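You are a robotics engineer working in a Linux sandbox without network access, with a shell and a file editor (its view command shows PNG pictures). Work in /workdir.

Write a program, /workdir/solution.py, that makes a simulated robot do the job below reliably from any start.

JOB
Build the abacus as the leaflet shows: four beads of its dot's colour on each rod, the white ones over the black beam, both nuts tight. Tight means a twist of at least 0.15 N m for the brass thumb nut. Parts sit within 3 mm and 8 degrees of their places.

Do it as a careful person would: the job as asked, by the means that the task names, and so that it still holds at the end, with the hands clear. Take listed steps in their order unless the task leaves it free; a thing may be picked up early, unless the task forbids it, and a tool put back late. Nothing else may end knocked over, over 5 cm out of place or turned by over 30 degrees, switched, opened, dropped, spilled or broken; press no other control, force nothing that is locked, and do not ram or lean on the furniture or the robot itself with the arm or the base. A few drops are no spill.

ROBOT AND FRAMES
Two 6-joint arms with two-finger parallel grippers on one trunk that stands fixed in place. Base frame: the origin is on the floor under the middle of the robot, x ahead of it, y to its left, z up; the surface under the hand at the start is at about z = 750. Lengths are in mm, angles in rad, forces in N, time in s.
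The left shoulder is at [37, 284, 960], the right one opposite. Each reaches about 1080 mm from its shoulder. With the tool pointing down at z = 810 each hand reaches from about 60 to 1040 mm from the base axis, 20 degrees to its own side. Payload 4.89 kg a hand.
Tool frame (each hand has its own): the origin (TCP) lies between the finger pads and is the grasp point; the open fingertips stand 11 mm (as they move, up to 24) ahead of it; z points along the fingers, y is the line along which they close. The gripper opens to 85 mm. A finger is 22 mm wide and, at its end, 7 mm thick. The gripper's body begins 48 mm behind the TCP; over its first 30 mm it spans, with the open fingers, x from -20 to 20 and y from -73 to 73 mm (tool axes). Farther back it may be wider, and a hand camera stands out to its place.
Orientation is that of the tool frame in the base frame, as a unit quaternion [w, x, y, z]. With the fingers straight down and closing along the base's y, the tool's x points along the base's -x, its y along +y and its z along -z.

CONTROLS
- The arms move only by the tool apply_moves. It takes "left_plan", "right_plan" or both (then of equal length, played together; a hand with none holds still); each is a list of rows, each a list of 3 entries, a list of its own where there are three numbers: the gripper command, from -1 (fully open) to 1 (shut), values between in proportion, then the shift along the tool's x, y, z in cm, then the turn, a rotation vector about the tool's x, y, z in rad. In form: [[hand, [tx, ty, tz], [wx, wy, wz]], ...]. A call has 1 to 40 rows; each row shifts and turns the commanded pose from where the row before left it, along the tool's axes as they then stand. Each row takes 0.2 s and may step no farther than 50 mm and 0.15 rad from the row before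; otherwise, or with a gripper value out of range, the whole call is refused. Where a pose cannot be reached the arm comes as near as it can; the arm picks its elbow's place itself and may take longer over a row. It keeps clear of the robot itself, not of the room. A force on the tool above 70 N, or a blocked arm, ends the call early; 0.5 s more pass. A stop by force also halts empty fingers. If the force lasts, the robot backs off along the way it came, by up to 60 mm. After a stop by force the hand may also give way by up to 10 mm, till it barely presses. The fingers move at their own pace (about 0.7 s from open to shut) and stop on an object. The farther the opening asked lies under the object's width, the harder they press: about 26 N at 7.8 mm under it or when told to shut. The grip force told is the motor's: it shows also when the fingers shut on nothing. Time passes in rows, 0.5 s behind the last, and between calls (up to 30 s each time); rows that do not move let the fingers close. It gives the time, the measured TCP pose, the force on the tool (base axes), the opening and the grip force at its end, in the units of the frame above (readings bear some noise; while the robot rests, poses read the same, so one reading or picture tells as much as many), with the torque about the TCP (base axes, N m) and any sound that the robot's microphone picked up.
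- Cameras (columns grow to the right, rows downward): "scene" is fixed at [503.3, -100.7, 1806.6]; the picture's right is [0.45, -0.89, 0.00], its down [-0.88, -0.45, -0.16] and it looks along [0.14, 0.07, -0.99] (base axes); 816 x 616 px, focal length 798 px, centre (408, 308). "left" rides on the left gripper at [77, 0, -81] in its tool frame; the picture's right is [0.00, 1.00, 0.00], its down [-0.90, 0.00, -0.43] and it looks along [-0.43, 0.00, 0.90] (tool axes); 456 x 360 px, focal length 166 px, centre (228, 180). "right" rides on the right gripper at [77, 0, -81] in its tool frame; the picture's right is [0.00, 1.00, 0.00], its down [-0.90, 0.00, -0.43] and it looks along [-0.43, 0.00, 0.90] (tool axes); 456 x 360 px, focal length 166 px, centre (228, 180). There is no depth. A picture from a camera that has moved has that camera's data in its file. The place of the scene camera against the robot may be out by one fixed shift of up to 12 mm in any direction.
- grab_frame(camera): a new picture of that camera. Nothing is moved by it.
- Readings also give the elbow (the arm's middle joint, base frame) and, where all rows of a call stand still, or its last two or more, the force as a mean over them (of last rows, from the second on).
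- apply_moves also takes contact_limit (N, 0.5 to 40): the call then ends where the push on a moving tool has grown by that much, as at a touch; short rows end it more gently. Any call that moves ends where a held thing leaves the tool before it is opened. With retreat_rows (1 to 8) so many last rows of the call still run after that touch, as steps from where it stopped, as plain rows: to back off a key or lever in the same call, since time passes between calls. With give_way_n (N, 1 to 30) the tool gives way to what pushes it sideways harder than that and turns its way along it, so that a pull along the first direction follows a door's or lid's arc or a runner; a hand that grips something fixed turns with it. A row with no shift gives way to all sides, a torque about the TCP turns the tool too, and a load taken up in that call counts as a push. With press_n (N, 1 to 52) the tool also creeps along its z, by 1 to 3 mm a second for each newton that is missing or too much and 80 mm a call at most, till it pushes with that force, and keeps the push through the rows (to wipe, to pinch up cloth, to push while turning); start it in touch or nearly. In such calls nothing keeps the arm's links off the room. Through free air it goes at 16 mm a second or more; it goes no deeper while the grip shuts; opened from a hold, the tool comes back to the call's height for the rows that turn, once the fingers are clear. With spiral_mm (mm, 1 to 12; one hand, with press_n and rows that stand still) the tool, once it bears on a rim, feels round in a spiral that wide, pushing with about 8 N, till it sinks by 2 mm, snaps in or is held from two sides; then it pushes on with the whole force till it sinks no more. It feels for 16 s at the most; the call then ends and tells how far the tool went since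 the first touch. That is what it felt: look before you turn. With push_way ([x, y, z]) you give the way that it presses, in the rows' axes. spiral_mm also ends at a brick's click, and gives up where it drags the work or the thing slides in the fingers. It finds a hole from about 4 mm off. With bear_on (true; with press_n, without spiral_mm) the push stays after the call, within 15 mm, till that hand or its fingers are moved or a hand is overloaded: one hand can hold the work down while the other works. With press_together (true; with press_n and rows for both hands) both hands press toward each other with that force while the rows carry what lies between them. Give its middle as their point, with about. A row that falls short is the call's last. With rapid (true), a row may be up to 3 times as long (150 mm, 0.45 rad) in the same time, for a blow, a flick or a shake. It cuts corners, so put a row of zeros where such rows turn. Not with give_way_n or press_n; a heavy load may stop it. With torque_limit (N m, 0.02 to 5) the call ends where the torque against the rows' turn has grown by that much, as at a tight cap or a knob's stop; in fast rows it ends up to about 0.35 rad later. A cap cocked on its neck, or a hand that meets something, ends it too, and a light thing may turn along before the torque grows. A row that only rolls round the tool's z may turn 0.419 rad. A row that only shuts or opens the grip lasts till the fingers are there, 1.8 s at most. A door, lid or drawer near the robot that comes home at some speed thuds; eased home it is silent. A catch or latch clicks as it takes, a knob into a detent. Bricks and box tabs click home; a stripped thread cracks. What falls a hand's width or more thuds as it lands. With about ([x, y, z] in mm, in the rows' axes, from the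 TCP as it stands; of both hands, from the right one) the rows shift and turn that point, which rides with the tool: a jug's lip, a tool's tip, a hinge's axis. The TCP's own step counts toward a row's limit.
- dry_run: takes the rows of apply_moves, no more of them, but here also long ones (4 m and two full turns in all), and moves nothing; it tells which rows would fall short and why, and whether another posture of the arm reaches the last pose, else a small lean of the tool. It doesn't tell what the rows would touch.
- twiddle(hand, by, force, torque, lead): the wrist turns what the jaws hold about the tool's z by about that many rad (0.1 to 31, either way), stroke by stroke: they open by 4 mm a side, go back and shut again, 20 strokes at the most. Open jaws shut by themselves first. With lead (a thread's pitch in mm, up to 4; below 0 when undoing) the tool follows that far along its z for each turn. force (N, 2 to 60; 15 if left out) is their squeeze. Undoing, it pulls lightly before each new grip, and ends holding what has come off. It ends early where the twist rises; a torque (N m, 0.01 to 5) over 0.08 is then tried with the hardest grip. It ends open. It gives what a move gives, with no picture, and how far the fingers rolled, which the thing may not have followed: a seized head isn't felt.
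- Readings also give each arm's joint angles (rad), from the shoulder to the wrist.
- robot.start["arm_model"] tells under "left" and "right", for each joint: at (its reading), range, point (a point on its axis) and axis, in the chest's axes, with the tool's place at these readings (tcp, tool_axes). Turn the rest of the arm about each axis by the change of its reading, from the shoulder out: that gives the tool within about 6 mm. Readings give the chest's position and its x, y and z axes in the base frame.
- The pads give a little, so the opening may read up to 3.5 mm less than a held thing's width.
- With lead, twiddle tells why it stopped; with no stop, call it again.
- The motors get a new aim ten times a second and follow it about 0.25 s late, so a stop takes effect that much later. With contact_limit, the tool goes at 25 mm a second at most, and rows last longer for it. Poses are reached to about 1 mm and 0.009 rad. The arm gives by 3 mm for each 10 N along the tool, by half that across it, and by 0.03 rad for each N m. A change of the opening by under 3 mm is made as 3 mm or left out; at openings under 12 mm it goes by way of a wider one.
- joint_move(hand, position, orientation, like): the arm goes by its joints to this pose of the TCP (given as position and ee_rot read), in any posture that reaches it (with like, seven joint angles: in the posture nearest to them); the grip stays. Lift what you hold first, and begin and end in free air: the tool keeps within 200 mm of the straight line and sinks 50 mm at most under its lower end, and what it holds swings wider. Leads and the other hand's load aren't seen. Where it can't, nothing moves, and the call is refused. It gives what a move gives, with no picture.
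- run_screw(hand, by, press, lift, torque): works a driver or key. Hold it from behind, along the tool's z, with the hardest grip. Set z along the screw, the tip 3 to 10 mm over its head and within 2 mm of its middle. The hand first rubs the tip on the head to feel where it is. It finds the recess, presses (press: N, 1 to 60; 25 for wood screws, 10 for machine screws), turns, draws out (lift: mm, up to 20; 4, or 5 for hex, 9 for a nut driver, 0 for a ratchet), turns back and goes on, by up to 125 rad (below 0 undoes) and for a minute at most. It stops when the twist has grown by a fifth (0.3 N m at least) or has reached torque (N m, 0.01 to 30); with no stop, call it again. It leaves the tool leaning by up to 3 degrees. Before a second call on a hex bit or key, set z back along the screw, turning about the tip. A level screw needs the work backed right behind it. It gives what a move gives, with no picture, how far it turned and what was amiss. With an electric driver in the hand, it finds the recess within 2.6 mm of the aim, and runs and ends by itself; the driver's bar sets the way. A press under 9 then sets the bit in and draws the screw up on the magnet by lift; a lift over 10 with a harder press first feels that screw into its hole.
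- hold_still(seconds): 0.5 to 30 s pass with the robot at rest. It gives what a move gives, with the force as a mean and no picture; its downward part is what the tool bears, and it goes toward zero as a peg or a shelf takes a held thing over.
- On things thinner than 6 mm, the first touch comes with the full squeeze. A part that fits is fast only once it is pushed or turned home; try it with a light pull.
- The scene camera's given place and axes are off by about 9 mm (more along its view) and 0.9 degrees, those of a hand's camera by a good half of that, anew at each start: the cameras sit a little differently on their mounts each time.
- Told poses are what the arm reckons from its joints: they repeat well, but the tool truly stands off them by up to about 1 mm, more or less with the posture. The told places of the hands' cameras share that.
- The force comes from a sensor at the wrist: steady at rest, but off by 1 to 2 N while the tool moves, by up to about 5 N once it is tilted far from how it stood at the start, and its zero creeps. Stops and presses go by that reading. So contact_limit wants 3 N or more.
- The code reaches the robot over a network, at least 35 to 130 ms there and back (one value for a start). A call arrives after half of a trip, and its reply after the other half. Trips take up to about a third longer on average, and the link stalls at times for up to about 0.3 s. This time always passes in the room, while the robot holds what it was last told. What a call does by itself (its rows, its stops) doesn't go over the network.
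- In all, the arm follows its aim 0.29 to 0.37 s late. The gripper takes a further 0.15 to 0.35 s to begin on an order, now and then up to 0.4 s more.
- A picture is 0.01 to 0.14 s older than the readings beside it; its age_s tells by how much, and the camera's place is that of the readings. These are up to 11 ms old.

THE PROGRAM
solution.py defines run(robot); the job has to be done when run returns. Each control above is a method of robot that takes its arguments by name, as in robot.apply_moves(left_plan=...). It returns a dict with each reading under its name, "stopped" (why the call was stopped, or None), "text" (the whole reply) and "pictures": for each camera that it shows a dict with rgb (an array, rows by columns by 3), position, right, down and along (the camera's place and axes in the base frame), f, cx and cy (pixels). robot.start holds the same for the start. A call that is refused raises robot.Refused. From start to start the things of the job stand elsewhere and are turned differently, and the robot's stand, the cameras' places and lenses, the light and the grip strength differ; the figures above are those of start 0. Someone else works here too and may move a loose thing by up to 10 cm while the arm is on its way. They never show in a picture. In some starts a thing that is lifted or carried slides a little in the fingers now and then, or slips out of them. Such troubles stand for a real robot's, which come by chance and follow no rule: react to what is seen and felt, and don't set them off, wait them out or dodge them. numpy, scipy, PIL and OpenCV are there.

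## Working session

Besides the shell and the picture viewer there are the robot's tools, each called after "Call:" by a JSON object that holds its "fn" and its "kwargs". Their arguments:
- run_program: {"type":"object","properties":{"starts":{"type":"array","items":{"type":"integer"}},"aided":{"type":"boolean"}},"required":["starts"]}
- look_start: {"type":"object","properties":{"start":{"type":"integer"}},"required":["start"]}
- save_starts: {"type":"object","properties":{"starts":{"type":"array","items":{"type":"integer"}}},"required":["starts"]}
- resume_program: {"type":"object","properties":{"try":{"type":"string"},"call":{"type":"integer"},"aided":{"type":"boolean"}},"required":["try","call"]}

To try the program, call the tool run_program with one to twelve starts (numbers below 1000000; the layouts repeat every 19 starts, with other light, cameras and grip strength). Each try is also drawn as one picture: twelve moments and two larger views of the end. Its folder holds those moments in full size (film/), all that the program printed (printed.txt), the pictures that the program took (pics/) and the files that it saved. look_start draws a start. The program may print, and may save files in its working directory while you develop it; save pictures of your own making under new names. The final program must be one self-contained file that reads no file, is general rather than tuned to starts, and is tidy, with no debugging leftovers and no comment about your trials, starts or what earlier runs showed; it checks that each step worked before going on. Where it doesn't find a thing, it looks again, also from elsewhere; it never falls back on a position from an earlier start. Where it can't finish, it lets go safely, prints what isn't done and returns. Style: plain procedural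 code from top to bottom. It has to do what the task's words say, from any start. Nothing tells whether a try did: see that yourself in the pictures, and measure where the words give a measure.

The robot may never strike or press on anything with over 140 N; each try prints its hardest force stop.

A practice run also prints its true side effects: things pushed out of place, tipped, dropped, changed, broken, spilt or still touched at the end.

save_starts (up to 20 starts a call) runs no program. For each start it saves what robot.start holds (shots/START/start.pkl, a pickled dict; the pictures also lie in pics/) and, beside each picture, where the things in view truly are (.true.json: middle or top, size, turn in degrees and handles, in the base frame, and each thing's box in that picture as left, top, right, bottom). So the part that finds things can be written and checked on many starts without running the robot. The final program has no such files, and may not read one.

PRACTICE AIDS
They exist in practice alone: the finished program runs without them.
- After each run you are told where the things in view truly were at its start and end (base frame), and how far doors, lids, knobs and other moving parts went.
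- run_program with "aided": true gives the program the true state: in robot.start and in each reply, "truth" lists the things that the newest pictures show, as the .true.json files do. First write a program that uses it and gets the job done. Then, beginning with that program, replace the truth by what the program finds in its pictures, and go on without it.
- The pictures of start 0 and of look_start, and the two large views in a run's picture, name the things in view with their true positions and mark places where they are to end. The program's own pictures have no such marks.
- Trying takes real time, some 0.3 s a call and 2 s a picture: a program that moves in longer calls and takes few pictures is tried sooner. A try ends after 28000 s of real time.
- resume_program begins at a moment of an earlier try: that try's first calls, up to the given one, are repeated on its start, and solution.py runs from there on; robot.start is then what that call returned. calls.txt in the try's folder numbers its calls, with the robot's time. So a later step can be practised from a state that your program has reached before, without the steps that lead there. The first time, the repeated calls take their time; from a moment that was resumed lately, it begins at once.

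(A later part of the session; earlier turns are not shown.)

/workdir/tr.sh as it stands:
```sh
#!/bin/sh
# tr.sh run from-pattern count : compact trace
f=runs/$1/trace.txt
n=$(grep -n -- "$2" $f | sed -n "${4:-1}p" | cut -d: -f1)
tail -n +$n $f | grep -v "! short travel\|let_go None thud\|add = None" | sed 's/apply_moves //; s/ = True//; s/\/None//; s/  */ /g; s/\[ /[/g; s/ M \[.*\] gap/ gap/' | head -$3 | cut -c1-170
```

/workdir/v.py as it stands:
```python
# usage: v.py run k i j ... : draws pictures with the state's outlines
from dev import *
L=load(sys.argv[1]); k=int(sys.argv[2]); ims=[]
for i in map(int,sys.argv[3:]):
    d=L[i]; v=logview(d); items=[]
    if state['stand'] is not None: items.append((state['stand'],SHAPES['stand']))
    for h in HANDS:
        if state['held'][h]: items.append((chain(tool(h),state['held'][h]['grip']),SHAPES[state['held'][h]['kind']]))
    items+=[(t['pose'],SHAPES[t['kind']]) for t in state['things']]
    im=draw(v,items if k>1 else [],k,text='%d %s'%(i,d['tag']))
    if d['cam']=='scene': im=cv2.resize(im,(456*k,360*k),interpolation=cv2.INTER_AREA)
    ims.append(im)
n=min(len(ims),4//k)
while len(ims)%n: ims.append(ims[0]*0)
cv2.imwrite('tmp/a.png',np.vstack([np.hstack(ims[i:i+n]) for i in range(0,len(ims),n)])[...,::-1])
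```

Call:
{"fn": "run_program", "kwargs": {"starts": [8,10,12,13,14,16,17,18,1,2,4,15]}}

```text
start 8: the program ran to its end; ended at 1226 s after 527 calls; force stops 0; side effects: none; picture: runs/013_start8/film.png
truly, at the start (base frame, mm): red abacus bead middle [634.0, 321.0, 767.0], turned -138.0 degrees; yellow abacus bead middle [800.0, 204.0, 767.0], turned 172.0 degrees; blue abacus bead middle [587.0, 291.0, 767.0], turned -71.0 degrees; red abacus bead middle [722.0, 215.0, 767.0], turned 14.0 degrees; yellow abacus bead middle [612.0, 144.0, 767.0], turned 92.0 degrees; blue abacus bead middle [661.0, 136.0, 767.0], turned 158.0 degrees; red abacus bead middle [659.0, 384.0, 758.0], turned -134.0 degrees; yellow abacus bead middle [586.0, 221.0, 767.0], turned -124.0 degrees; blue abacus bead middle [742.0, -1.0, 767.0], turned -103.0 degrees; red abacus bead middle [569.0, -115.0, 758.0], turned -67.0 degrees; yellow abacus bead middle [774.0, 259.0, 767.0], turned -39.0 degrees; blue abacus bead middle [636.0, 256.0, 767.0], turned 155.0 degrees; white abacus bead middle [710.0, 105.0, 767.0], turned -121.0 degrees; white abacus bead middle [845.0, 195.0, 767.0], turned 129.0 degrees; white abacus bead middle [891.0, 26.0, 767.0], turned 142.0 degrees; black abacus beam middle [770.0, -155.0, 772.0], turned 0.0 degrees
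truly, at the end (base frame, mm): red abacus bead middle [809.0, 73.0, 801.0], turned -101.0 degrees; yellow abacus bead middle [810.0, 27.0, 817.0], turned -160.0 degrees; blue abacus bead middle [810.0, -17.0, 785.0], turned -26.0 degrees; red abacus bead middle [809.0, 73.0, 785.0], turned 79.0 degrees; yellow abacus bead middle [809.0, 28.0, 785.0], turned 97.0 degrees; blue abacus bead middle [810.0, -18.0, 801.0], turned -162.0 degrees; red abacus bead middle [810.0, 73.0, 817.0], turned -125.0 degrees; yellow abacus bead middle [809.0, 28.0, 833.0], turned -108.0 degrees; blue abacus bead middle [809.0, -17.0, 817.0], turned -146.0 degrees; red abacus bead middle [810.0, 73.0, 833.0], turned -71.0 degrees; yellow abacus bead middle [809.0, 27.0, 801.0], turned -27.0 degrees; blue abacus bead middle [810.0, -17.0, 833.0], turned 137.0 degrees; white abacus bead middle [809.0, 73.0, 877.0], turned -111.0 degrees; white abacus bead middle [809.0, 28.0, 877.0], turned 110.0 degrees; white abacus bead middle [809.0, -17.0, 877.0], turned 140.0 degrees; black abacus beam middle [809.0, 27.0, 863.0], turned 90.0 degrees
The abacus is built and both nuts are tight.
real 2214

start 10: the program ran to its end; ended at 1188 s after 536 calls; force stops 0; side effects: none; picture: runs/013_start10/film.png
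truly, at the start (base frame, mm): red abacus bead middle [624.0, 269.0, 758.0], turned 165.0 degrees; yellow abacus bead middle [856.0, 38.0, 767.0], turned -163.0 degrees; blue abacus bead middle [631.0, 213.0, 767.0], turned -91.0 degrees; red abacus bead middle [681.0, -25.0, 767.0], turned 49.0 degrees; yellow abacus bead middle [567.0, -22.0, 767.0], turned 117.0 degrees; blue abacus bead middle [706.0, 74.0, 767.0], turned -124.0 degrees; red abacus bead middle [617.0, 318.0, 758.0], turned 77.0 degrees; yellow abacus bead middle [556.0, -133.0, 767.0], turned -163.0 degrees; blue abacus bead middle [552.0, -90.0, 767.0], turned 1.0 degrees; red abacus bead middle [538.0, 134.0, 767.0], turned -146.0 degrees; yellow abacus bead middle [646.0, -167.0, 767.0], turned 8.0 degrees; blue abacus bead middle [542.0, 48.0, 767.0], turned 90.0 degrees; white abacus bead middle [649.0, 95.0, 767.0], turned -90.0 degrees; white abacus bead middle [771.0, 212.0, 767.0], turned -90.0 degrees; white abacus bead middle [787.0, 85.0, 767.0], turned 100.0 degrees; black abacus beam middle [720.0, -255.0, 772.0], turned 0.0 degrees
truly, at the end (base frame, mm): red abacus bead middle [761.0, -28.0, 817.0], turned 90.0 degrees; yellow abacus bead middle [761.0, -72.0, 833.0], turned -172.0 degrees; blue abacus bead middle [762.0, -117.0, 817.0], turned 12.0 degrees; red abacus bead middle [761.0, -27.0, 785.0], turned 97.0 degrees; yellow abacus bead middle [761.0, -72.0, 785.0], turned 129.0 degrees; blue abacus bead middle [762.0, -117.0, 785.0], turned -174.0 degrees; red abacus bead middle [761.0, -28.0, 833.0], turned 113.0 degrees; yellow abacus bead middle [761.0, -73.0, 817.0], turned -147.0 degrees; blue abacus bead middle [761.0, -117.0, 833.0], turned 73.0 degrees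; red abacus bead middle [761.0, -27.0, 801.0], turned -174.0 degrees; yellow abacus bead middle [760.0, -72.0, 801.0], turned 23.0 degrees; blue abacus bead middle [761.0, -118.0, 801.0], turned -179.0 degrees; white abacus bead middle [761.0, -27.0, 877.0], turned -120.0 degrees; white abacus bead middle [761.0, -72.0, 877.0], turned -91.0 degrees; white abacus bead middle [762.0, -117.0, 877.0], turned 156.0 degrees; black abacus beam middle [761.0, -73.0, 863.0], turned 90.0 degrees
The abacus is built and both nuts are tight.
real 2135

start 12: the program ran to its end; ended at 1148 s after 522 calls; force stops 0; side effects: none; picture: runs/013_start12/film.png
truly, at the start (base frame, mm): red abacus bead middle [612.0, 255.0, 758.0], turned -61.0 degrees; yellow abacus bead middle [807.0, 10.0, 767.0], turned -7.0 degrees; blue abacus bead middle [645.0, 307.0, 758.0], turned -37.0 degrees; red abacus bead middle [566.0, -94.0, 767.0], turned 62.0 degrees; yellow abacus bead middle [539.0, 100.0, 767.0], turned -90.0 degrees; blue abacus bead middle [618.0, -2.0, 767.0], turned -32.0 degrees; red abacus bead middle [552.0, 279.0, 758.0], turned 109.0 degrees; yellow abacus bead middle [660.0, 102.0, 767.0], turned -90.0 degrees; blue abacus bead middle [492.0, 114.0, 767.0], turned -177.0 degrees; red abacus bead middle [505.0, -135.0, 767.0], turned 167.0 degrees; yellow abacus bead middle [510.0, -226.0, 767.0], turned 146.0 degrees; blue abacus bead middle [513.0, 40.0, 767.0], turned -116.0 degrees; white abacus bead middle [641.0, -82.0, 767.0], turned -165.0 degrees; white abacus bead middle [701.0, 30.0, 767.0], turned -81.0 degrees; white abacus bead middle [783.0, -61.0, 767.0], turned 79.0 degrees; black abacus beam middle [670.0, -305.0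, 772.0], turned 0.0 degrees
truly, at the end (base frame, mm): red abacus bead middle [709.0, -75.0, 833.0], turned -123.0 degrees; yellow abacus bead middle [710.0, -120.0, 833.0], turned -17.0 degrees; blue abacus bead middle [709.0, -164.0, 785.0], turned -33.0 degrees; red abacus bead middle [710.0, -76.0, 785.0], turned 45.0 degrees; yellow abacus bead middle [710.0, -121.0, 785.0], turned -91.0 degrees; blue abacus bead middle [709.0, -165.0, 833.0], turned 60.0 degrees; red abacus bead middle [710.0, -76.0, 801.0], turned 119.0 degrees; yellow abacus bead middle [710.0, -121.0, 801.0], turned -93.0 degrees; blue abacus bead middle [710.0, -165.0, 817.0], turned -172.0 degrees; red abacus bead middle [710.0, -75.0, 817.0], turned 116.0 degrees; yellow abacus bead middle [709.0, -120.0, 817.0], turned 164.0 degrees; blue abacus bead middle [710.0, -165.0, 801.0], turned -133.0 degrees; white abacus bead middle [709.0, -120.0, 877.0], turned -151.0 degrees; white abacus bead middle [711.0, -75.0, 877.0], turned -27.0 degrees; white abacus bead middle [709.0, -164.0, 877.0], turned 112.0 degrees; black abacus beam middle [709.0, -120.0, 863.0], turned 90.0 degrees
The abacus is built and both nuts are tight.
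real 2158

start 13: the program ran to its end; ended at 1345 s after 598 calls; force stops 0; side effects: none; picture: runs/013_start13/film.png
truly, at the start (base frame, mm): red abacus bead middle [621.0, 246.0, 762.0], turned 79.0 degrees; yellow abacus bead middle [891.0, 170.0, 767.0], turned 165.0 degrees; blue abacus bead middle [815.0, 303.0, 758.0], turned -99.0 degrees; red abacus bead middle [789.0, 64.0, 767.0], turned -86.0 degrees; yellow abacus bead middle [648.0, -114.0, 767.0], turned -132.0 degrees; blue abacus bead middle [765.0, -17.0, 767.0], turned 67.0 degrees; red abacus bead middle [673.0, 296.0, 758.0], turned -78.0 degrees; yellow abacus bead middle [670.0, -57.0, 767.0], turned 171.0 degrees; blue abacus bead middle [645.0, 64.0, 767.0], turned -128.0 degrees; red abacus bead middle [819.0, 156.0, 767.0], turned -170.0 degrees; yellow abacus bead middle [674.0, -218.0, 767.0], turned 115.0 degrees; blue abacus bead middle [675.0, 113.0, 767.0], turned -87.0 degrees; white abacus bead middle [809.0, 107.0, 767.0], turned -86.0 degrees; white abacus bead middle [854.0, 92.0, 767.0], turned -112.0 degrees; white abacus bead middle [945.0, 29.0, 767.0], turned 66.0 degrees; black abacus beam middle [820.0, -255.0, 772.0], turned 0.0 degrees
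truly, at the end (base frame, mm): red abacus bead middle [757.0, -56.0, 833.0], turned 140.0 degrees; yellow abacus bead middle [745.0, -100.0, 801.0], turned 147.0 degrees; blue abacus bead middle [734.0, -143.0, 785.0], turned -6.0 degrees; red abacus bead middle [757.0, -56.0, 801.0], turned -2.0 degrees; yellow abacus bead middle [745.0, -99.0, 833.0], turned -153.0 degrees; blue abacus bead middle [733.0, -142.0, 833.0], turned 7.0 degrees; red abacus bead middle [757.0, -56.0, 817.0], turned 48.0 degrees; yellow abacus bead middle [745.0, -99.0, 785.0], turned 125.0 degrees; blue abacus bead middle [734.0, -142.0, 817.0], turned -178.0 degrees; red abacus bead middle [758.0, -55.0, 785.0], turned 127.0 degrees; yellow abacus bead middle [746.0, -99.0, 817.0], turned 84.0 degrees; blue abacus bead middle [733.0, -142.0, 801.0], turned 22.0 degrees; white abacus bead middle [745.0, -98.0, 877.0], turned -83.0 degrees; white abacus bead middle [757.0, -56.0, 877.0], turned -113.0 degrees; white abacus bead middle [733.0, -142.0, 877.0], turned 38.0 degrees; black abacus beam middle [745.0, -99.0, 863.0], turned 75.0 degrees
The abacus is built and both nuts are tight.
real 2451

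start 14: the program ran to its end; ended at 1230 s after 541 calls; force stops 0; side effects: none; picture: runs/013_start14/film.png
truly, at the start (base frame, mm): red abacus bead middle [775.0, 338.0, 758.0], turned -162.0 degrees; yellow abacus bead middle [821.0, 178.0, 767.0], turned -44.0 degrees; blue abacus bead middle [722.0, 366.0, 758.0], turned 31.0 degrees; red abacus bead middle [664.0, 112.0, 767.0], turned -160.0 degrees; yellow abacus bead middle [625.0, 214.0, 767.0], turned -72.0 degrees; blue abacus bead middle [668.0, 56.0, 767.0], turned 149.0 degrees; red abacus bead middle [742.0, 418.0, 758.0], turned 151.0 degrees; yellow abacus bead middle [656.0, -14.0, 767.0], turned -55.0 degrees; blue abacus bead middle [603.0, 165.0, 767.0], turned 121.0 degrees; red abacus bead middle [728.0, -45.0, 767.0], turned 66.0 degrees; yellow abacus bead middle [690.0, -147.0, 767.0], turned 118.0 degrees; blue abacus bead middle [604.0, -2.0, 767.0], turned 163.0 degrees; white abacus bead middle [734.0, 55.0, 767.0], turned 31.0 degrees; white abacus bead middle [821.0, 262.0, 767.0], turned -90.0 degrees; white abacus bead middle [877.0, 133.0, 767.0], turned 139.0 degrees; black abacus beam middle [770.0, -205.0, 772.0], turned 0.0 degrees
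truly, at the end (base frame, mm): red abacus bead middle [810.0, 24.0, 833.0], turned 153.0 degrees; yellow abacus bead middle [810.0, -21.0, 817.0], turned -68.0 degrees; blue abacus bead middle [811.0, -67.0, 785.0], turned 120.0 degrees; red abacus bead middle [810.0, 23.0, 785.0], turned 178.0 degrees; yellow abacus bead middle [810.0, -22.0, 785.0], turned -83.0 degrees; blue abacus bead middle [810.0, -66.0, 833.0], turned 168.0 degrees; red abacus bead middle [810.0, 23.0, 817.0], turned 108.0 degrees; yellow abacus bead middle [810.0, -21.0, 801.0], turned -70.0 degrees; blue abacus bead middle [810.0, -67.0, 817.0], turned -148.0 degrees; red abacus bead middle [810.0, 23.0, 801.0], turned 22.0 degrees; yellow abacus bead middle [810.0, -22.0, 833.0], turned 161.0 degrees; blue abacus bead middle [810.0, -67.0, 801.0], turned -102.0 degrees; white abacus bead middle [811.0, -67.0, 877.0], turned 19.0 degrees; white abacus bead middle [812.0, 23.0, 877.0], turned -59.0 degrees; white abacus bead middle [810.0, -22.0, 877.0], turned 141.0 degrees; black abacus beam middle [810.0, -22.0, 863.0], turned -90.0 degrees
The abacus is built and both nuts are tight.
real 2212

start 16: the program ran to its end; ended at 1123 s after 524 calls; force stops 0; side effects: none; picture: runs/013_start16/film.png
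truly, at the start (base frame, mm): red abacus bead middle [536.0, 400.0, 758.0], turned -107.0 degrees; yellow abacus bead middle [792.0, 104.0, 767.0], turned 26.0 degrees; blue abacus bead middle [490.0, 300.0, 767.0], turned 152.0 degrees; red abacus bead middle [582.0, 116.0, 767.0], turned -6.0 degrees; yellow abacus bead middle [511.0, 242.0, 767.0], turned 24.0 degrees; blue abacus bead middle [605.0, 191.0, 767.0], turned -81.0 degrees; red abacus bead middle [679.0, 452.0, 758.0], turned -38.0 degrees; yellow abacus bead middle [676.0, 263.0, 767.0], turned -146.0 degrees; blue abacus bead middle [474.0, 186.0, 761.0], turned -55.0 degrees; red abacus bead middle [503.0, 129.0, 767.0], turned -134.0 degrees; yellow abacus bead middle [520.0, -53.0, 767.0], turned -112.0 degrees; blue abacus bead middle [604.0, -38.0, 767.0], turned -168.0 degrees; white abacus bead middle [627.0, 18.0, 767.0], turned 57.0 degrees; white abacus bead middle [725.0, 252.0, 767.0], turned 91.0 degrees; white abacus bead middle [769.0, 186.0, 767.0], turned 125.0 degrees; black abacus beam middle [670.0, -155.0, 772.0], turned 0.0 degrees
truly, at the end (base frame, mm): red abacus bead middle [709.0, 74.0, 833.0], turned -72.0 degrees; yellow abacus bead middle [709.0, 30.0, 833.0], turned 68.0 degrees; blue abacus bead middle [709.0, -16.0, 801.0], turned 161.0 degrees; red abacus bead middle [709.0, 75.0, 785.0], turned -35.0 degrees; yellow abacus bead middle [709.0, 29.0, 801.0], turned 17.0 degrees; blue abacus bead middle [709.0, -16.0, 785.0], turned -46.0 degrees; red abacus bead middle [709.0, 74.0, 817.0], turned -66.0 degrees; yellow abacus bead middle [709.0, 29.0, 785.0], turned -175.0 degrees; blue abacus bead middle [709.0, -15.0, 833.0], turned 71.0 degrees; red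 abacus bead middle [709.0, 74.0, 801.0], turned -143.0 degrees; yellow abacus bead middle [709.0, 29.0, 817.0], turned -116.0 degrees; blue abacus bead middle [709.0, -16.0, 817.0], turned 156.0 degrees; white abacus bead middle [710.0, 74.0, 877.0], turned 24.0 degrees; white abacus bead middle [709.0, 29.0, 877.0], turned 92.0 degrees; white abacus bead middle [709.0, -16.0, 877.0], turned 114.0 degrees; black abacus beam middle [709.0, 29.0, 863.0], turned 90.0 degrees
The abacus is built and both nuts are tight.
real 2074

start 17: the program ran to its end; ended at 1216 s after 544 calls; force stops 0; side effects: none; picture: runs/013_start17/film.png
truly, at the start (base frame, mm): red abacus bead middle [678.0, 270.0, 767.0], turned -16.0 degrees; yellow abacus bead middle [887.0, 196.0, 767.0], turned 75.0 degrees; blue abacus bead middle [788.0, 358.0, 758.0], turned -3.0 degrees; red abacus bead middle [811.0, 143.0, 767.0], turned -90.0 degrees; yellow abacus bead middle [689.0, 200.0, 767.0], turned -90.0 degrees; blue abacus bead middle [771.0, 28.0, 767.0], turned 30.0 degrees; red abacus bead middle [774.0, 406.0, 758.0], turned 135.0 degrees; yellow abacus bead middle [707.0, 57.0, 767.0], turned -135.0 degrees; blue abacus bead middle [659.0, 54.0, 767.0], turned 157.0 degrees; red abacus bead middle [651.0, -39.0, 767.0], turned -13.0 degrees; yellow abacus bead middle [758.0, -103.0, 767.0], turned -108.0 degrees; blue abacus bead middle [750.0, 211.0, 767.0], turned -128.0 degrees; white abacus bead middle [742.0, 117.0, 767.0], turned -169.0 degrees; white abacus bead middle [927.0, 42.0, 767.0], turned 8.0 degrees; white abacus bead middle [869.0, 145.0, 767.0], turned -90.0 degrees; black abacus beam middle [820.0, -205.0, 772.0], turned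 0.0 degrees
truly, at the end (base frame, mm): red abacus bead middle [817.0, 24.0, 785.0], turned 103.0 degrees; yellow abacus bead middle [810.0, -20.0, 817.0], turned 57.0 degrees; blue abacus bead middle [804.0, -66.0, 785.0], turned 36.0 degrees; red abacus bead middle [817.0, 24.0, 801.0], turned -99.0 degrees; yellow abacus bead middle [811.0, -20.0, 785.0], turned -105.0 degrees; blue abacus bead middle [804.0, -66.0, 817.0], turned 20.0 degrees; red abacus bead middle [817.0, 24.0, 817.0], turned -117.0 degrees; yellow abacus bead middle [811.0, -21.0, 801.0], turned -143.0 degrees; blue abacus bead middle [805.0, -66.0, 833.0], turned -74.0 degrees; red abacus bead middle [816.0, 24.0, 833.0], turned -46.0 degrees; yellow abacus bead middle [811.0, -21.0, 833.0], turned -133.0 degrees; blue abacus bead middle [805.0, -66.0, 801.0], turned -122.0 degrees; white abacus bead middle [816.0, 24.0, 877.0], turned -123.0 degrees; white abacus bead middle [804.0, -65.0, 877.0], turned 55.0 degrees; white abacus bead middle [811.0, -21.0, 877.0], turned -99.0 degrees; black abacus beam middle [811.0, -20.0, 863.0], turned 82.0 degrees
The abacus is built and both nuts are tight.
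real 2185

start 18: the program ran to its end; ended at 1141 s after 657 calls; force stops 0; side effects: none; picture: runs/013_start18/film.png
truly, at the start (base frame, mm): red abacus bead middle [667.0, 434.0, 758.0], turned -17.0 degrees; yellow abacus bead middle [781.0, 209.0, 767.0], turned -47.0 degrees; blue abacus bead middle [585.0, 262.0, 767.0], turned 176.0 degrees; red abacus bead middle [652.0, 69.0, 767.0], turned 31.0 degrees; yellow abacus bead middle [539.0, 117.0, 767.0], turned 54.0 degrees; blue abacus bead middle [647.0, 130.0, 767.0], turned 26.0 degrees; red abacus bead middle [698.0, 378.0, 758.0], turned -88.0 degrees; yellow abacus bead middle [710.0, 202.0, 767.0], turned -90.0 degrees; blue abacus bead middle [550.0, 212.0, 767.0], turned 114.0 degrees; red abacus bead middle [563.0, -152.0, 767.0], turned -148.0 degrees; yellow abacus bead middle [555.0, 45.0, 767.0], turned 74.0 degrees; blue abacus bead middle [724.0, 121.0, 767.0], turned -122.0 degrees; white abacus bead middle [662.0, -2.0, 767.0], turned -21.0 degrees; white abacus bead middle [835.0, 100.0, 767.0], turned -177.0 degrees; white abacus bead middle [829.0, -12.0, 767.0], turned 75.0 degrees; black abacus beam middle [720.0, -205.0, 772.0], turned 0.0 degrees
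truly, at the end (base frame, mm): red abacus bead middle [761.0, 23.0, 801.0], turned -3.0 degrees; yellow abacus bead middle [760.0, -21.0, 801.0], turned -50.0 degrees; blue abacus bead middle [761.0, -67.0, 801.0], turned 136.0 degrees; red abacus bead middle [760.0, 23.0, 817.0], turned 7.0 degrees; yellow abacus bead middle [760.0, -22.0, 817.0], turned 66.0 degrees; blue abacus bead middle [760.0, -67.0, 833.0], turned 28.0 degrees; red abacus bead middle [760.0, 23.0, 785.0], turned -40.0 degrees; yellow abacus bead middle [760.0, -21.0, 785.0], turned -92.0 degrees; blue abacus bead middle [761.0, -67.0, 817.0], turned 149.0 degrees; red abacus bead middle [760.0, 24.0, 833.0], turned -121.0 degrees; yellow abacus bead middle [760.0, -22.0, 833.0], turned 78.0 degrees; blue abacus bead middle [760.0, -67.0, 785.0], turned -136.0 degrees; white abacus bead middle [761.0, -67.0, 877.0], turned 23.0 degrees; white abacus bead middle [761.0, -22.0, 877.0], turned -150.0 degrees; white abacus bead middle [760.0, 24.0, 877.0], turned 53.0 degrees; black abacus beam middle [761.0, -22.0, 863.0], turned 90.0 degrees
Not done: the top bar could not be fitted. Parts fitted: 16 of 19.
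real 1178

start 1: the program ran to its end; ended at 1374 s after 600 calls; force stops 0; side effects: none; picture: runs/013_start1/film.png
truly, at the start (base frame, mm): red abacus bead middle [814.0, 287.0, 758.0], turned 94.0 degrees; yellow abacus bead middle [957.0, 51.0, 767.0], turned 133.0 degrees; blue abacus bead middle [746.0, 235.0, 758.0], turned -83.0 degrees; red abacus bead middle [810.0, 43.0, 767.0], turned -90.0 degrees; yellow abacus bead middle [701.0, 93.0, 767.0], turned -59.0 degrees; blue abacus bead middle [764.0, -28.0, 767.0], turned 1.0 degrees; red abacus bead middle [624.0, 160.0, 761.0], turned 28.0 degrees; yellow abacus bead middle [642.0, -33.0, 767.0], turned 55.0 degrees; blue abacus bead middle [638.0, 64.0, 767.0], turned 77.0 degrees; red abacus bead middle [698.0, -131.0, 767.0], turned -138.0 degrees; yellow abacus bead middle [726.0, -184.0, 767.0], turned -147.0 degrees; blue abacus bead middle [691.0, 45.0, 767.0], turned -90.0 degrees; white abacus bead middle [749.0, 45.0, 767.0], turned -90.0 degrees; white abacus bead middle [860.0, 119.0, 767.0], turned -112.0 degrees; white abacus bead middle [870.0, 174.0, 767.0], turned 166.0 degrees; black abacus beam middle [820.0, -305.0, 772.0], turned 0.0 degrees
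truly, at the end (base frame, mm): red abacus bead middle [808.0, -45.0, 817.0], turned -127.0 degrees; yellow abacus bead middle [804.0, -89.0, 833.0], turned 109.0 degrees; blue abacus bead middle [799.0, -134.0, 785.0], turned -88.0 degrees; red abacus bead middle [808.0, -44.0, 785.0], turned -95.0 degrees; yellow abacus bead middle [804.0, -88.0, 785.0], turned -110.0 degrees; blue abacus bead middle [800.0, -134.0, 801.0], turned 42.0 degrees; red abacus bead middle [808.0, -44.0, 833.0], turned 106.0 degrees; yellow abacus bead middle [804.0, -89.0, 817.0], turned 66.0 degrees; blue abacus bead middle [800.0, -134.0, 817.0], turned 87.0 degrees; red abacus bead middle [808.0, -44.0, 801.0], turned -104.0 degrees; yellow abacus bead middle [804.0, -89.0, 801.0], turned -178.0 degrees; blue abacus bead middle [799.0, -133.0, 833.0], turned -73.0 degrees; white abacus bead middle [804.0, -89.0, 877.0], turned -95.0 degrees; white abacus bead middle [808.0, -44.0, 877.0], turned -122.0 degrees; white abacus bead middle [800.0, -133.0, 877.0], turned 148.0 degrees; black abacus beam middle [803.0, -88.0, 863.0], turned 85.0 degrees
The abacus is built and both nuts are tight.
real 2391

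start 2: the program ran to its end; ended at 1248 s after 563 calls; force stops 0; side effects: none; picture: runs/013_start2/film.png
truly, at the start (base frame, mm): red abacus bead middle [695.0, 172.0, 767.0], turned 3.0 degrees; yellow abacus bead middle [955.0, 82.0, 767.0], turned 109.0 degrees; blue abacus bead middle [790.0, 296.0, 758.0], turned -127.0 degrees; red abacus bead middle [783.0, -41.0, 767.0], turned 176.0 degrees; yellow abacus bead middle [798.0, -169.0, 767.0], turned 136.0 degrees; blue abacus bead middle [838.0, 2.0, 767.0], turned -130.0 degrees; red abacus bead middle [880.0, 201.0, 767.0], turned 10.0 degrees; yellow abacus bead middle [825.0, 156.0, 767.0], turned 44.0 degrees; blue abacus bead middle [709.0, 7.0, 767.0], turned 107.0 degrees; red abacus bead middle [840.0, -110.0, 767.0], turned -94.0 degrees; yellow abacus bead middle [694.0, -81.0, 767.0], turned -114.0 degrees; blue abacus bead middle [674.0, 111.0, 761.0], turned -58.0 degrees; white abacus bead middle [767.0, 91.0, 767.0], turned -30.0 degrees; white abacus bead middle [921.0, 212.0, 767.0], turned -90.0 degrees; white abacus bead middle [1007.0, 83.0, 767.0], turned -157.0 degrees; black abacus beam middle [870.0, -255.0, 772.0], turned 0.0 degrees
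truly, at the end (base frame, mm): red abacus bead middle [827.0, -10.0, 833.0], turned 6.0 degrees; yellow abacus bead middle [824.0, -56.0, 801.0], turned 110.0 degrees; blue abacus bead middle [820.0, -100.0, 785.0], turned -124.0 degrees; red abacus bead middle [827.0, -10.0, 801.0], turned 95.0 degrees; yellow abacus bead middle [823.0, -56.0, 817.0], turned 129.0 degrees; blue abacus bead middle [820.0, -101.0, 801.0], turned -124.0 degrees; red abacus bead middle [827.0, -10.0, 785.0], turned 48.0 degrees; yellow abacus bead middle [824.0, -56.0, 785.0], turned 22.0 degrees; blue abacus bead middle [819.0, -101.0, 833.0], turned 111.0 degrees; red abacus bead middle [827.0, -11.0, 817.0], turned -109.0 degrees; yellow abacus bead middle [823.0, -56.0, 833.0], turned -112.0 degrees; blue abacus bead middle [820.0, -100.0, 817.0], turned -169.0 degrees; white abacus bead middle [827.0, -10.0, 877.0], turned -30.0 degrees; white abacus bead middle [823.0, -56.0, 877.0], turned -93.0 degrees; white abacus bead middle [820.0, -100.0, 877.0], turned -156.0 degrees; black abacus beam middle [823.0, -55.0, 863.0], turned 86.0 degrees
The abacus is built and both nuts are tight.
real 2222

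start 4: the program ran to its end; ended at 1913 s after 692 calls; force stops 0; side effects: none; picture: runs/013_start4/film.png
truly, at the start (base frame, mm): red abacus bead middle [670.0, 333.0, 762.0], turned -59.0 degrees; yellow abacus bead middle [928.0, 228.0, 767.0], turned 83.0 degrees; blue abacus bead middle [758.0, 361.0, 761.0], turned 50.0 degrees; red abacus bead middle [834.0, 96.0, 767.0], turned -126.0 degrees; yellow abacus bead middle [673.0, 176.0, 761.0], turned -100.0 degrees; blue abacus bead middle [760.0, 61.0, 767.0], turned -90.0 degrees; red abacus bead middle [873.0, 427.0, 758.0], turned -99.0 degrees; yellow abacus bead middle [731.0, 201.0, 767.0], turned 50.0 degrees; blue abacus bead middle [688.0, 248.0, 767.0], turned 83.0 degrees; red abacus bead middle [723.0, 130.0, 767.0], turned -123.0 degrees; yellow abacus bead middle [673.0, 44.0, 761.0], turned 101.0 degrees; blue abacus bead middle [713.0, -23.0, 767.0], turned -7.0 degrees; white abacus bead middle [804.0, 18.0, 767.0], turned -51.0 degrees; white abacus bead middle [921.0, 312.0, 767.0], turned -90.0 degrees; white abacus bead middle [973.0, 176.0, 767.0], turned 83.0 degrees; black abacus beam middle [895.0, -146.0, 772.0], turned 8.0 degrees
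truly, at the end (base frame, mm): red abacus bead middle [670.0, 333.0, 762.0], turned -59.0 degrees; yellow abacus bead middle [910.0, 30.0, 801.0], turned 66.0 degrees; blue abacus bead middle [909.0, -14.0, 833.0], turned -135.0 degrees; red abacus bead middle [910.0, 75.0, 801.0], turned -110.0 degrees; yellow abacus bead middle [910.0, 31.0, 833.0], turned 1.0 degrees; blue abacus bead middle [909.0, -15.0, 801.0], turned -89.0 degrees; red abacus bead middle [910.0, 75.0, 817.0], turned -125.0 degrees; yellow abacus bead middle [910.0, 30.0, 785.0], turned -161.0 degrees; blue abacus bead middle [909.0, -15.0, 785.0], turned -168.0 degrees; red abacus bead middle [910.0, 75.0, 785.0], turned -96.0 degrees; yellow abacus bead middle [910.0, 30.0, 817.0], turned -127.0 degrees; blue abacus bead middle [909.0, -15.0, 817.0], turned -17.0 degrees; white abacus bead middle [804.0, 18.0, 767.0], turned -51.0 degrees; white abacus bead middle [921.0, 312.0, 767.0], turned -90.0 degrees; white abacus bead middle [973.0, 176.0, 767.0], turned 83.0 degrees; black abacus beam middle [895.0, -146.0, 772.0], turned 8.0 degrees
Not done: the red bead could not be fitted. Parts fitted: 11 of 19.
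real 2328

start 15: the program ran to its end; ended at 2042 s after 900 calls; force stops 0; side effects: none; picture: runs/013_start15/film.png
truly, at the start (base frame, mm): red abacus bead middle [749.0, 343.0, 758.0], turned -158.0 degrees; yellow abacus bead middle [806.0, 170.0, 767.0], turned 128.0 degrees; blue abacus bead middle [811.0, 282.0, 767.0], turned 130.0 degrees; red abacus bead middle [721.0, 3.0, 767.0], turned 57.0 degrees; yellow abacus bead middle [694.0, -95.0, 767.0], turned 57.0 degrees; blue abacus bead middle [733.0, 102.0, 767.0], turned -95.0 degrees; red abacus bead middle [678.0, 333.0, 758.0], turned 46.0 degrees; yellow abacus bead middle [571.0, 82.0, 762.0], turned 96.0 degrees; blue abacus bead middle [608.0, 28.0, 767.0], turned -121.0 degrees; red abacus bead middle [610.0, 203.0, 767.0], turned 138.0 degrees; yellow abacus bead middle [644.0, -101.0, 767.0], turned -179.0 degrees; blue abacus bead middle [572.0, -126.0, 758.0], turned -125.0 degrees; white abacus bead middle [711.0, 153.0, 767.0], turned -40.0 degrees; white abacus bead middle [886.0, 147.0, 767.0], turned 81.0 degrees; white abacus bead middle [888.0, 53.0, 767.0], turned 138.0 degrees; black abacus beam middle [770.0, -205.0, 772.0], turned 0.0 degrees
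truly, at the end (base frame, mm): red abacus bead middle [809.0, 21.0, 817.0], turned -127.0 degrees; yellow abacus bead middle [809.0, -24.0, 785.0], turned 112.0 degrees; blue abacus bead middle [808.0, -69.0, 801.0], turned -120.0 degrees; red abacus bead middle [809.0, 21.0, 833.0], turned 110.0 degrees; yellow abacus bead middle [809.0, -24.0, 817.0], turned 57.0 degrees; blue abacus bead middle [809.0, -69.0, 817.0], turned -137.0 degrees; yellow abacus bead middle [809.0, -25.0, 833.0], turned 163.0 degrees; blue abacus bead middle [809.0, -69.0, 833.0], turned -100.0 degrees; red abacus bead middle [810.0, 21.0, 785.0], turned 101.0 degrees; yellow abacus bead middle [809.0, -24.0, 801.0], turned -154.0 degrees; blue abacus bead middle [809.0, -69.0, 785.0], turned -114.0 degrees; white abacus bead middle [809.0, 21.0, 877.0], turned -34.0 degrees; white abacus bead middle [808.0, -24.0, 877.0], turned 73.0 degrees; white abacus bead middle [809.0, -69.0, 877.0], turned 141.0 degrees; black abacus beam middle [808.0, -24.0, 863.0], turned -90.0 degrees; brown abacus rail middle [809.0, -24.0, 907.0], turned -90.0 degrees
Not done: the nut could not be fitted. Parts fitted: 18 of 19.
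real 2661
```

```bash
cd /workdir; ./tr.sh 013_start18 "add> ('top bar" 22; echo; echo ==== 4; ./tr.sh 013_start4 "add> ('bead', 45.0, 56" 26
```

```text
 691 c431 p83 add> ('top bar', 0.0, 130.0)
 691 c431 p83 take> top bar@[739.3 -353.5 765.7] t2 s1.09 ('top bar', None) ('top bar', 0.0, 130.0)
 695 c434 p84 remeasure top bar@[778.5 -353.4 776.6] t29 s1.09 last 0.48
 698 c436 p85 remeasure top bar@[779.8 -353.5 775.9] t26 s1.09 last 0.31
 710 c444 p85 take = None 
 714 c446 p86 track_stand [760.54 -22.15 777.04] -0.0044 sh 0.81
 714 c446 p86 survey = None to1.09 nu1.11 nu1.11 nu0.55 bl0.34 wh0.60 wh0.16 wh0.32 wh0.29 wh0.17
 714 c446 p86 take> top bar@[739.6 -354.1 764.6] t1 s1.09 ('top bar', None) ('top bar', 0.0, 130.0)
 723 c449 p87 remeasure top bar@[742.3 -357. 755.9] t2 s1.09 last 0.52
 723 c449 p87 take = None 
 729 c452 p88 track_stand [760.54 -22.18 777.04] -0.0043 sh 0.80
 729 c452 p88 survey = None to1.09 nu1.11 nu1.11 nu0.53 bl0.36 wh0.58 wh0.17 wh0.33 wh0.28
 729 c452 p88 take> top bar@[739.3 -353.5 765.6] t2 s1.09 ('top bar', None) ('top bar', 0.0, 130.0)
 739 c455 p89 remeasure top bar@[779.5 -353.6 777.9] t25 s1.09 last 0.48
 742 c457 p90 remeasure top bar@[779.4 -353.6 777.5] t26 s1.09 last 0.33
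 754 c463 p90 take = None 
 758 c465 p91 track_stand [760.56 -22.16 777.04] -0.0043 sh 0.81
 758 c465 p91 survey = None to1.09 nu1.10 nu1.11 nu0.54 bl0.36 bl0.02 wh0.62 wh0.15 wh0.33 wh0.20 wh0.28
 758 c465 p91 take> top bar@[739.3 -353.4 765.8] t2 s1.09 ('top bar', None) ('top bar', 0.0, 130.0)
 767 c468 p92 remeasure top bar@[779.4 -353.2 779.4] t23 s1.09 last 0.42
 770 c470 p93 remeasure top bar@[778.2 -353.4 781.2] t25 s1.09 last 0.31
 783 c478 p93 take = None 

==== 4
 626 c341 p80 add> ('bead', 45.0, 56.0) red
 626 c341 p80 take> bead/red@[672.1 338.4 758. ] t0 s0.66 ('bead', 'red') ('bead', 45.0, 56.0)
 630 c344 p81 track_stand [910.67 30.78 776.93] -0.0023 sh 0.82
 630 c344 p81 remeasure bead/red@[671. 333.5 762. ] t72 s0.66 last 0.56
 630 c344 p81 take = None 
 634 c346 p82 track_stand [909.67 29.96 777.09] 0.0007 sh 0.76
 634 c346 p82 survey = None be1.12 to1.11 nu1.08 nu0.81 re0.35 re0.66 nu0.52 wh1.04 wh0.94 wh0.51 wh1.04 nu0.35 wh0.30
 634 c347 p83 track_stand [909.66 29.98 777.09] 0.0007 sh 0.76
 634 c347 p83 survey = None be1.13 to1.11 nu1.10 nu0.82 re0.39 re0.64 nu0.52 wh1.03 wh0.92 wh0.52 wh1.05 nu0.34 wh0.28
 634 c347 p83 search> 
 744 c374 p94 search = None 
 744 c374 p94 take> bead/red@[672.1 338.3 758. ] t0 s0.64 ('bead', 'red') ('bead', 45.0, 56.0)
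 751 c377 p95 track_stand [910.54 30.63 776.92] -0.0022 sh 0.82
 751 c377 p95 remeasure bead/red@[670.7 333.5 761.7] t74 s0.64 last 0.53
 751 c377 p95 take = None 
 754 c379 p96 track_stand [909.67 29.98 777.09] 0.0008 sh 0.76
 754 c379 p96 survey = None be1.12 to1.10 nu1.08 nu0.82 re0.32 re0.65 nu0.51 wh1.03 wh0.92 wh1.05 nu0.35 wh0.28
 754 c380 p97 track_stand [909.66 29.97 777.09] 0.0008 sh 0.76
 754 c380 p97 survey = None be1.12 to1.11 nu1.07 nu0.83 re0.38 re0.65 nu0.52 wh1.04 wh0.92 wh1.05 nu0.35 wh0.27
 754 c380 p97 take> bead/red@[1037.3 468.1 758. ] t0 s0.38 ('bead', 'red') ('bead', 45.0, 56.0)
 777 c384 p98 remeasure = False bead/red@[1037.3 468.1 758. ] t0 s0.38 last 0.43
 777 c384 p98 take = None 
 782 c386 p99 track_stand [909.66 29.97 777.09] 0.0008 sh 0.76
 782 c386 p99 survey = None be1.13 to1.11 nu1.09 nu0.82 re0.35 re0.65 nu0.52 wh1.05 wh0.92 wh1.05 nu0.36 wh0.25
 782 c387 p100 track_stand [909.67 29.97 777.09] 0.0007 sh 0.76
 782 c387 p100 survey = None be1.14 to1.11 nu1.07 nu0.82 re0.36 re0.66 nu0.52 wh1.05 wh0.92 wh1.05 nu0.35 wh0.27
```

View /workdir/runs/013_start13/film.png

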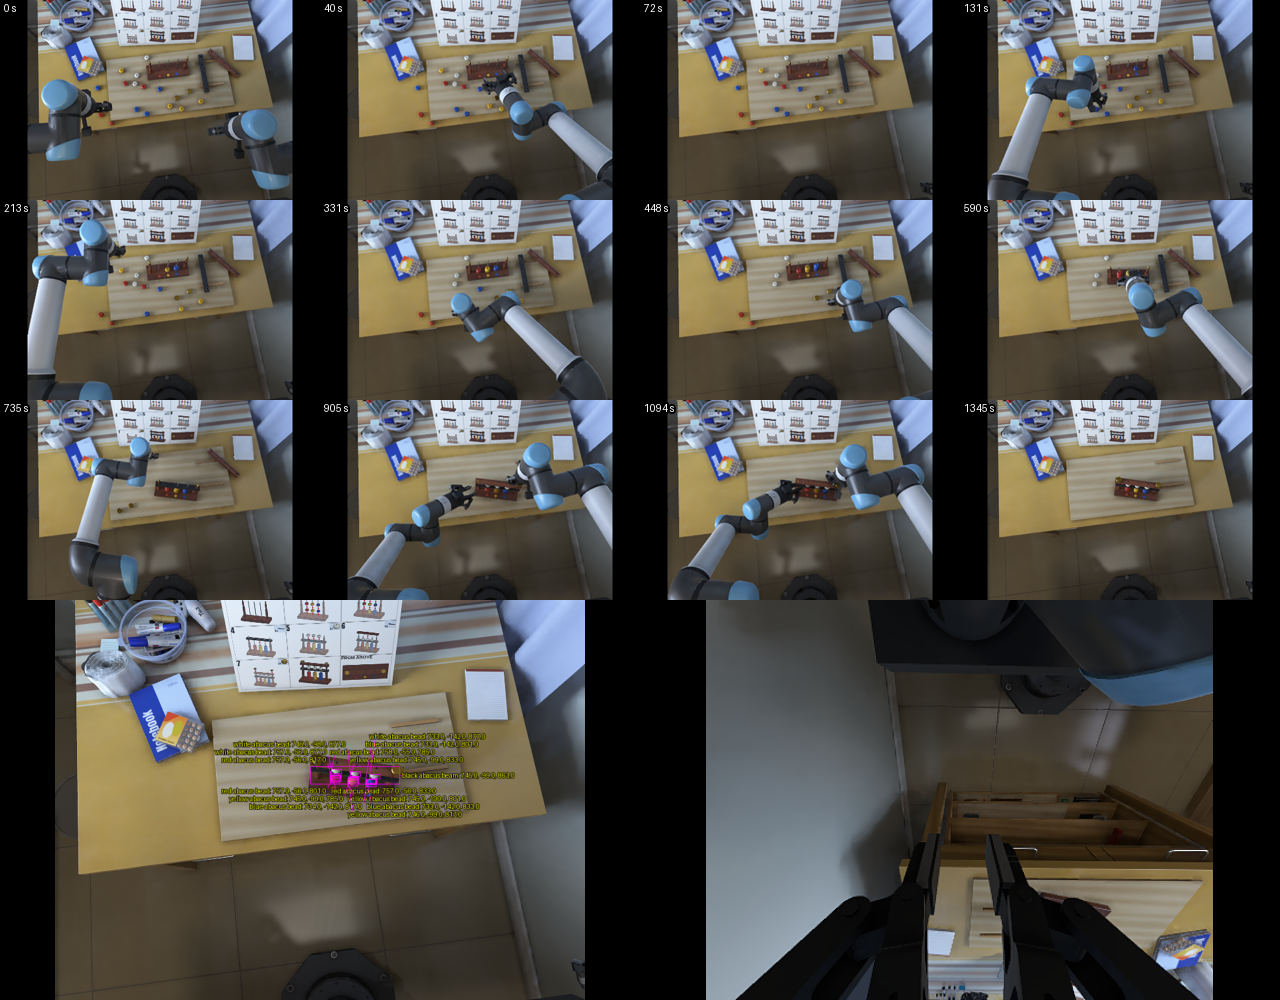

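```bash
cd /workdir && python3 v.py 013_start18 2 84 85 87 90; cp tmp/a.png tmp/b.png; ./tr.sh 013_start15 "add> ('nut', 88" 30 | grep -v track_stand
```

```text
 1320 c581 p131 add> ('nut', 88.0, 146.0)
 1325 c583 p132 survey = None re0.35 nu0.50 nu0.65 wh0.19 wh0.32 wh0.17 wh0.24
 1325 c583 p132 take> nut@[574.5 -14.9 760. ] t0 s0.65 ('nut', None) ('nut', 88.0, 146.0)
 1333 c586 p133 remeasure nut@[575.5 -6.4 762.2] t72 s0.65 last 0.49
 1336 c588 p134 remeasure nut@[574.1 -11.4 761.9] t86 s0.65 last 0.37
 1341 c590 p135 remeasure nut@[574.6 -11.5 760. ] t0 s0.65 last 0.29
 1356 c597 p135 take = right right [-5.7 0. 19. ] lean -7.8 roll 0.0 gap 24.8 R[0. 8. -0.]
 1356 c597 p135 lay_down> right
 1356 c598 p136 measure_grip right [-2.66 -0.41 15.53] lean 19.7 roll 2.0 gap 24.8 sh 0.53
 1359 c600 p136 ! feel_down stopped in row 14 (right hand): touch None [621.9, -9.4, 787.9] F [0.6, -0.9, 0.5] gap 24.8 
 1365 c602 p136 lay_down = None 
 1365 c602 p136 take> nut@[629.7 -9.4 774.2] t0 s2.00 ('nut', None) ('nut', 88.0, 146.0)
 1376 c607 p137 remeasure bead/white@[625.6 -7.8 770.7] t52 s2.00 last 0.50
 1376 c607 p137 take = None 
 1382 c610 p138 survey = None nu1.02 re0.34 nu0.51 wh0.18 wh0.31 wh0.19 wh0.28
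 1382 c610 p138 take> nut@[618.7 -8.6 764.5] t180 s1.02 ('nut', None) ('nut', 88.0, 146.0)
 1390 c613 p139 remeasure nut@[620.2 -7.8 771.1] t66 s1.02 last 0.60
 1392 c615 p140 remeasure nut@[619.7 -7.9 770.1] t94 s1.02 last 0.50
 1392 c615 p140 take = None 
 1398 c617 p141 survey = None nu1.02 re0.36 nu0.53 wh0.18 wh0.32 wh0.20 wh0.29
 1398 c617 p141 take> nut@[618.7 -8.7 764.5] t180 s1.02 ('nut', None) ('nut', 88.0, 146.0)
 1407 c620 p142 remeasure nut@[619.5 -7. 770.7] t53 s1.02 last 0.61
 1412 c622 p143 remeasure nut@[619.6 -8. 764.6] t180 s1.02 last 0.41
 1412 c622 p143 take = None 
```

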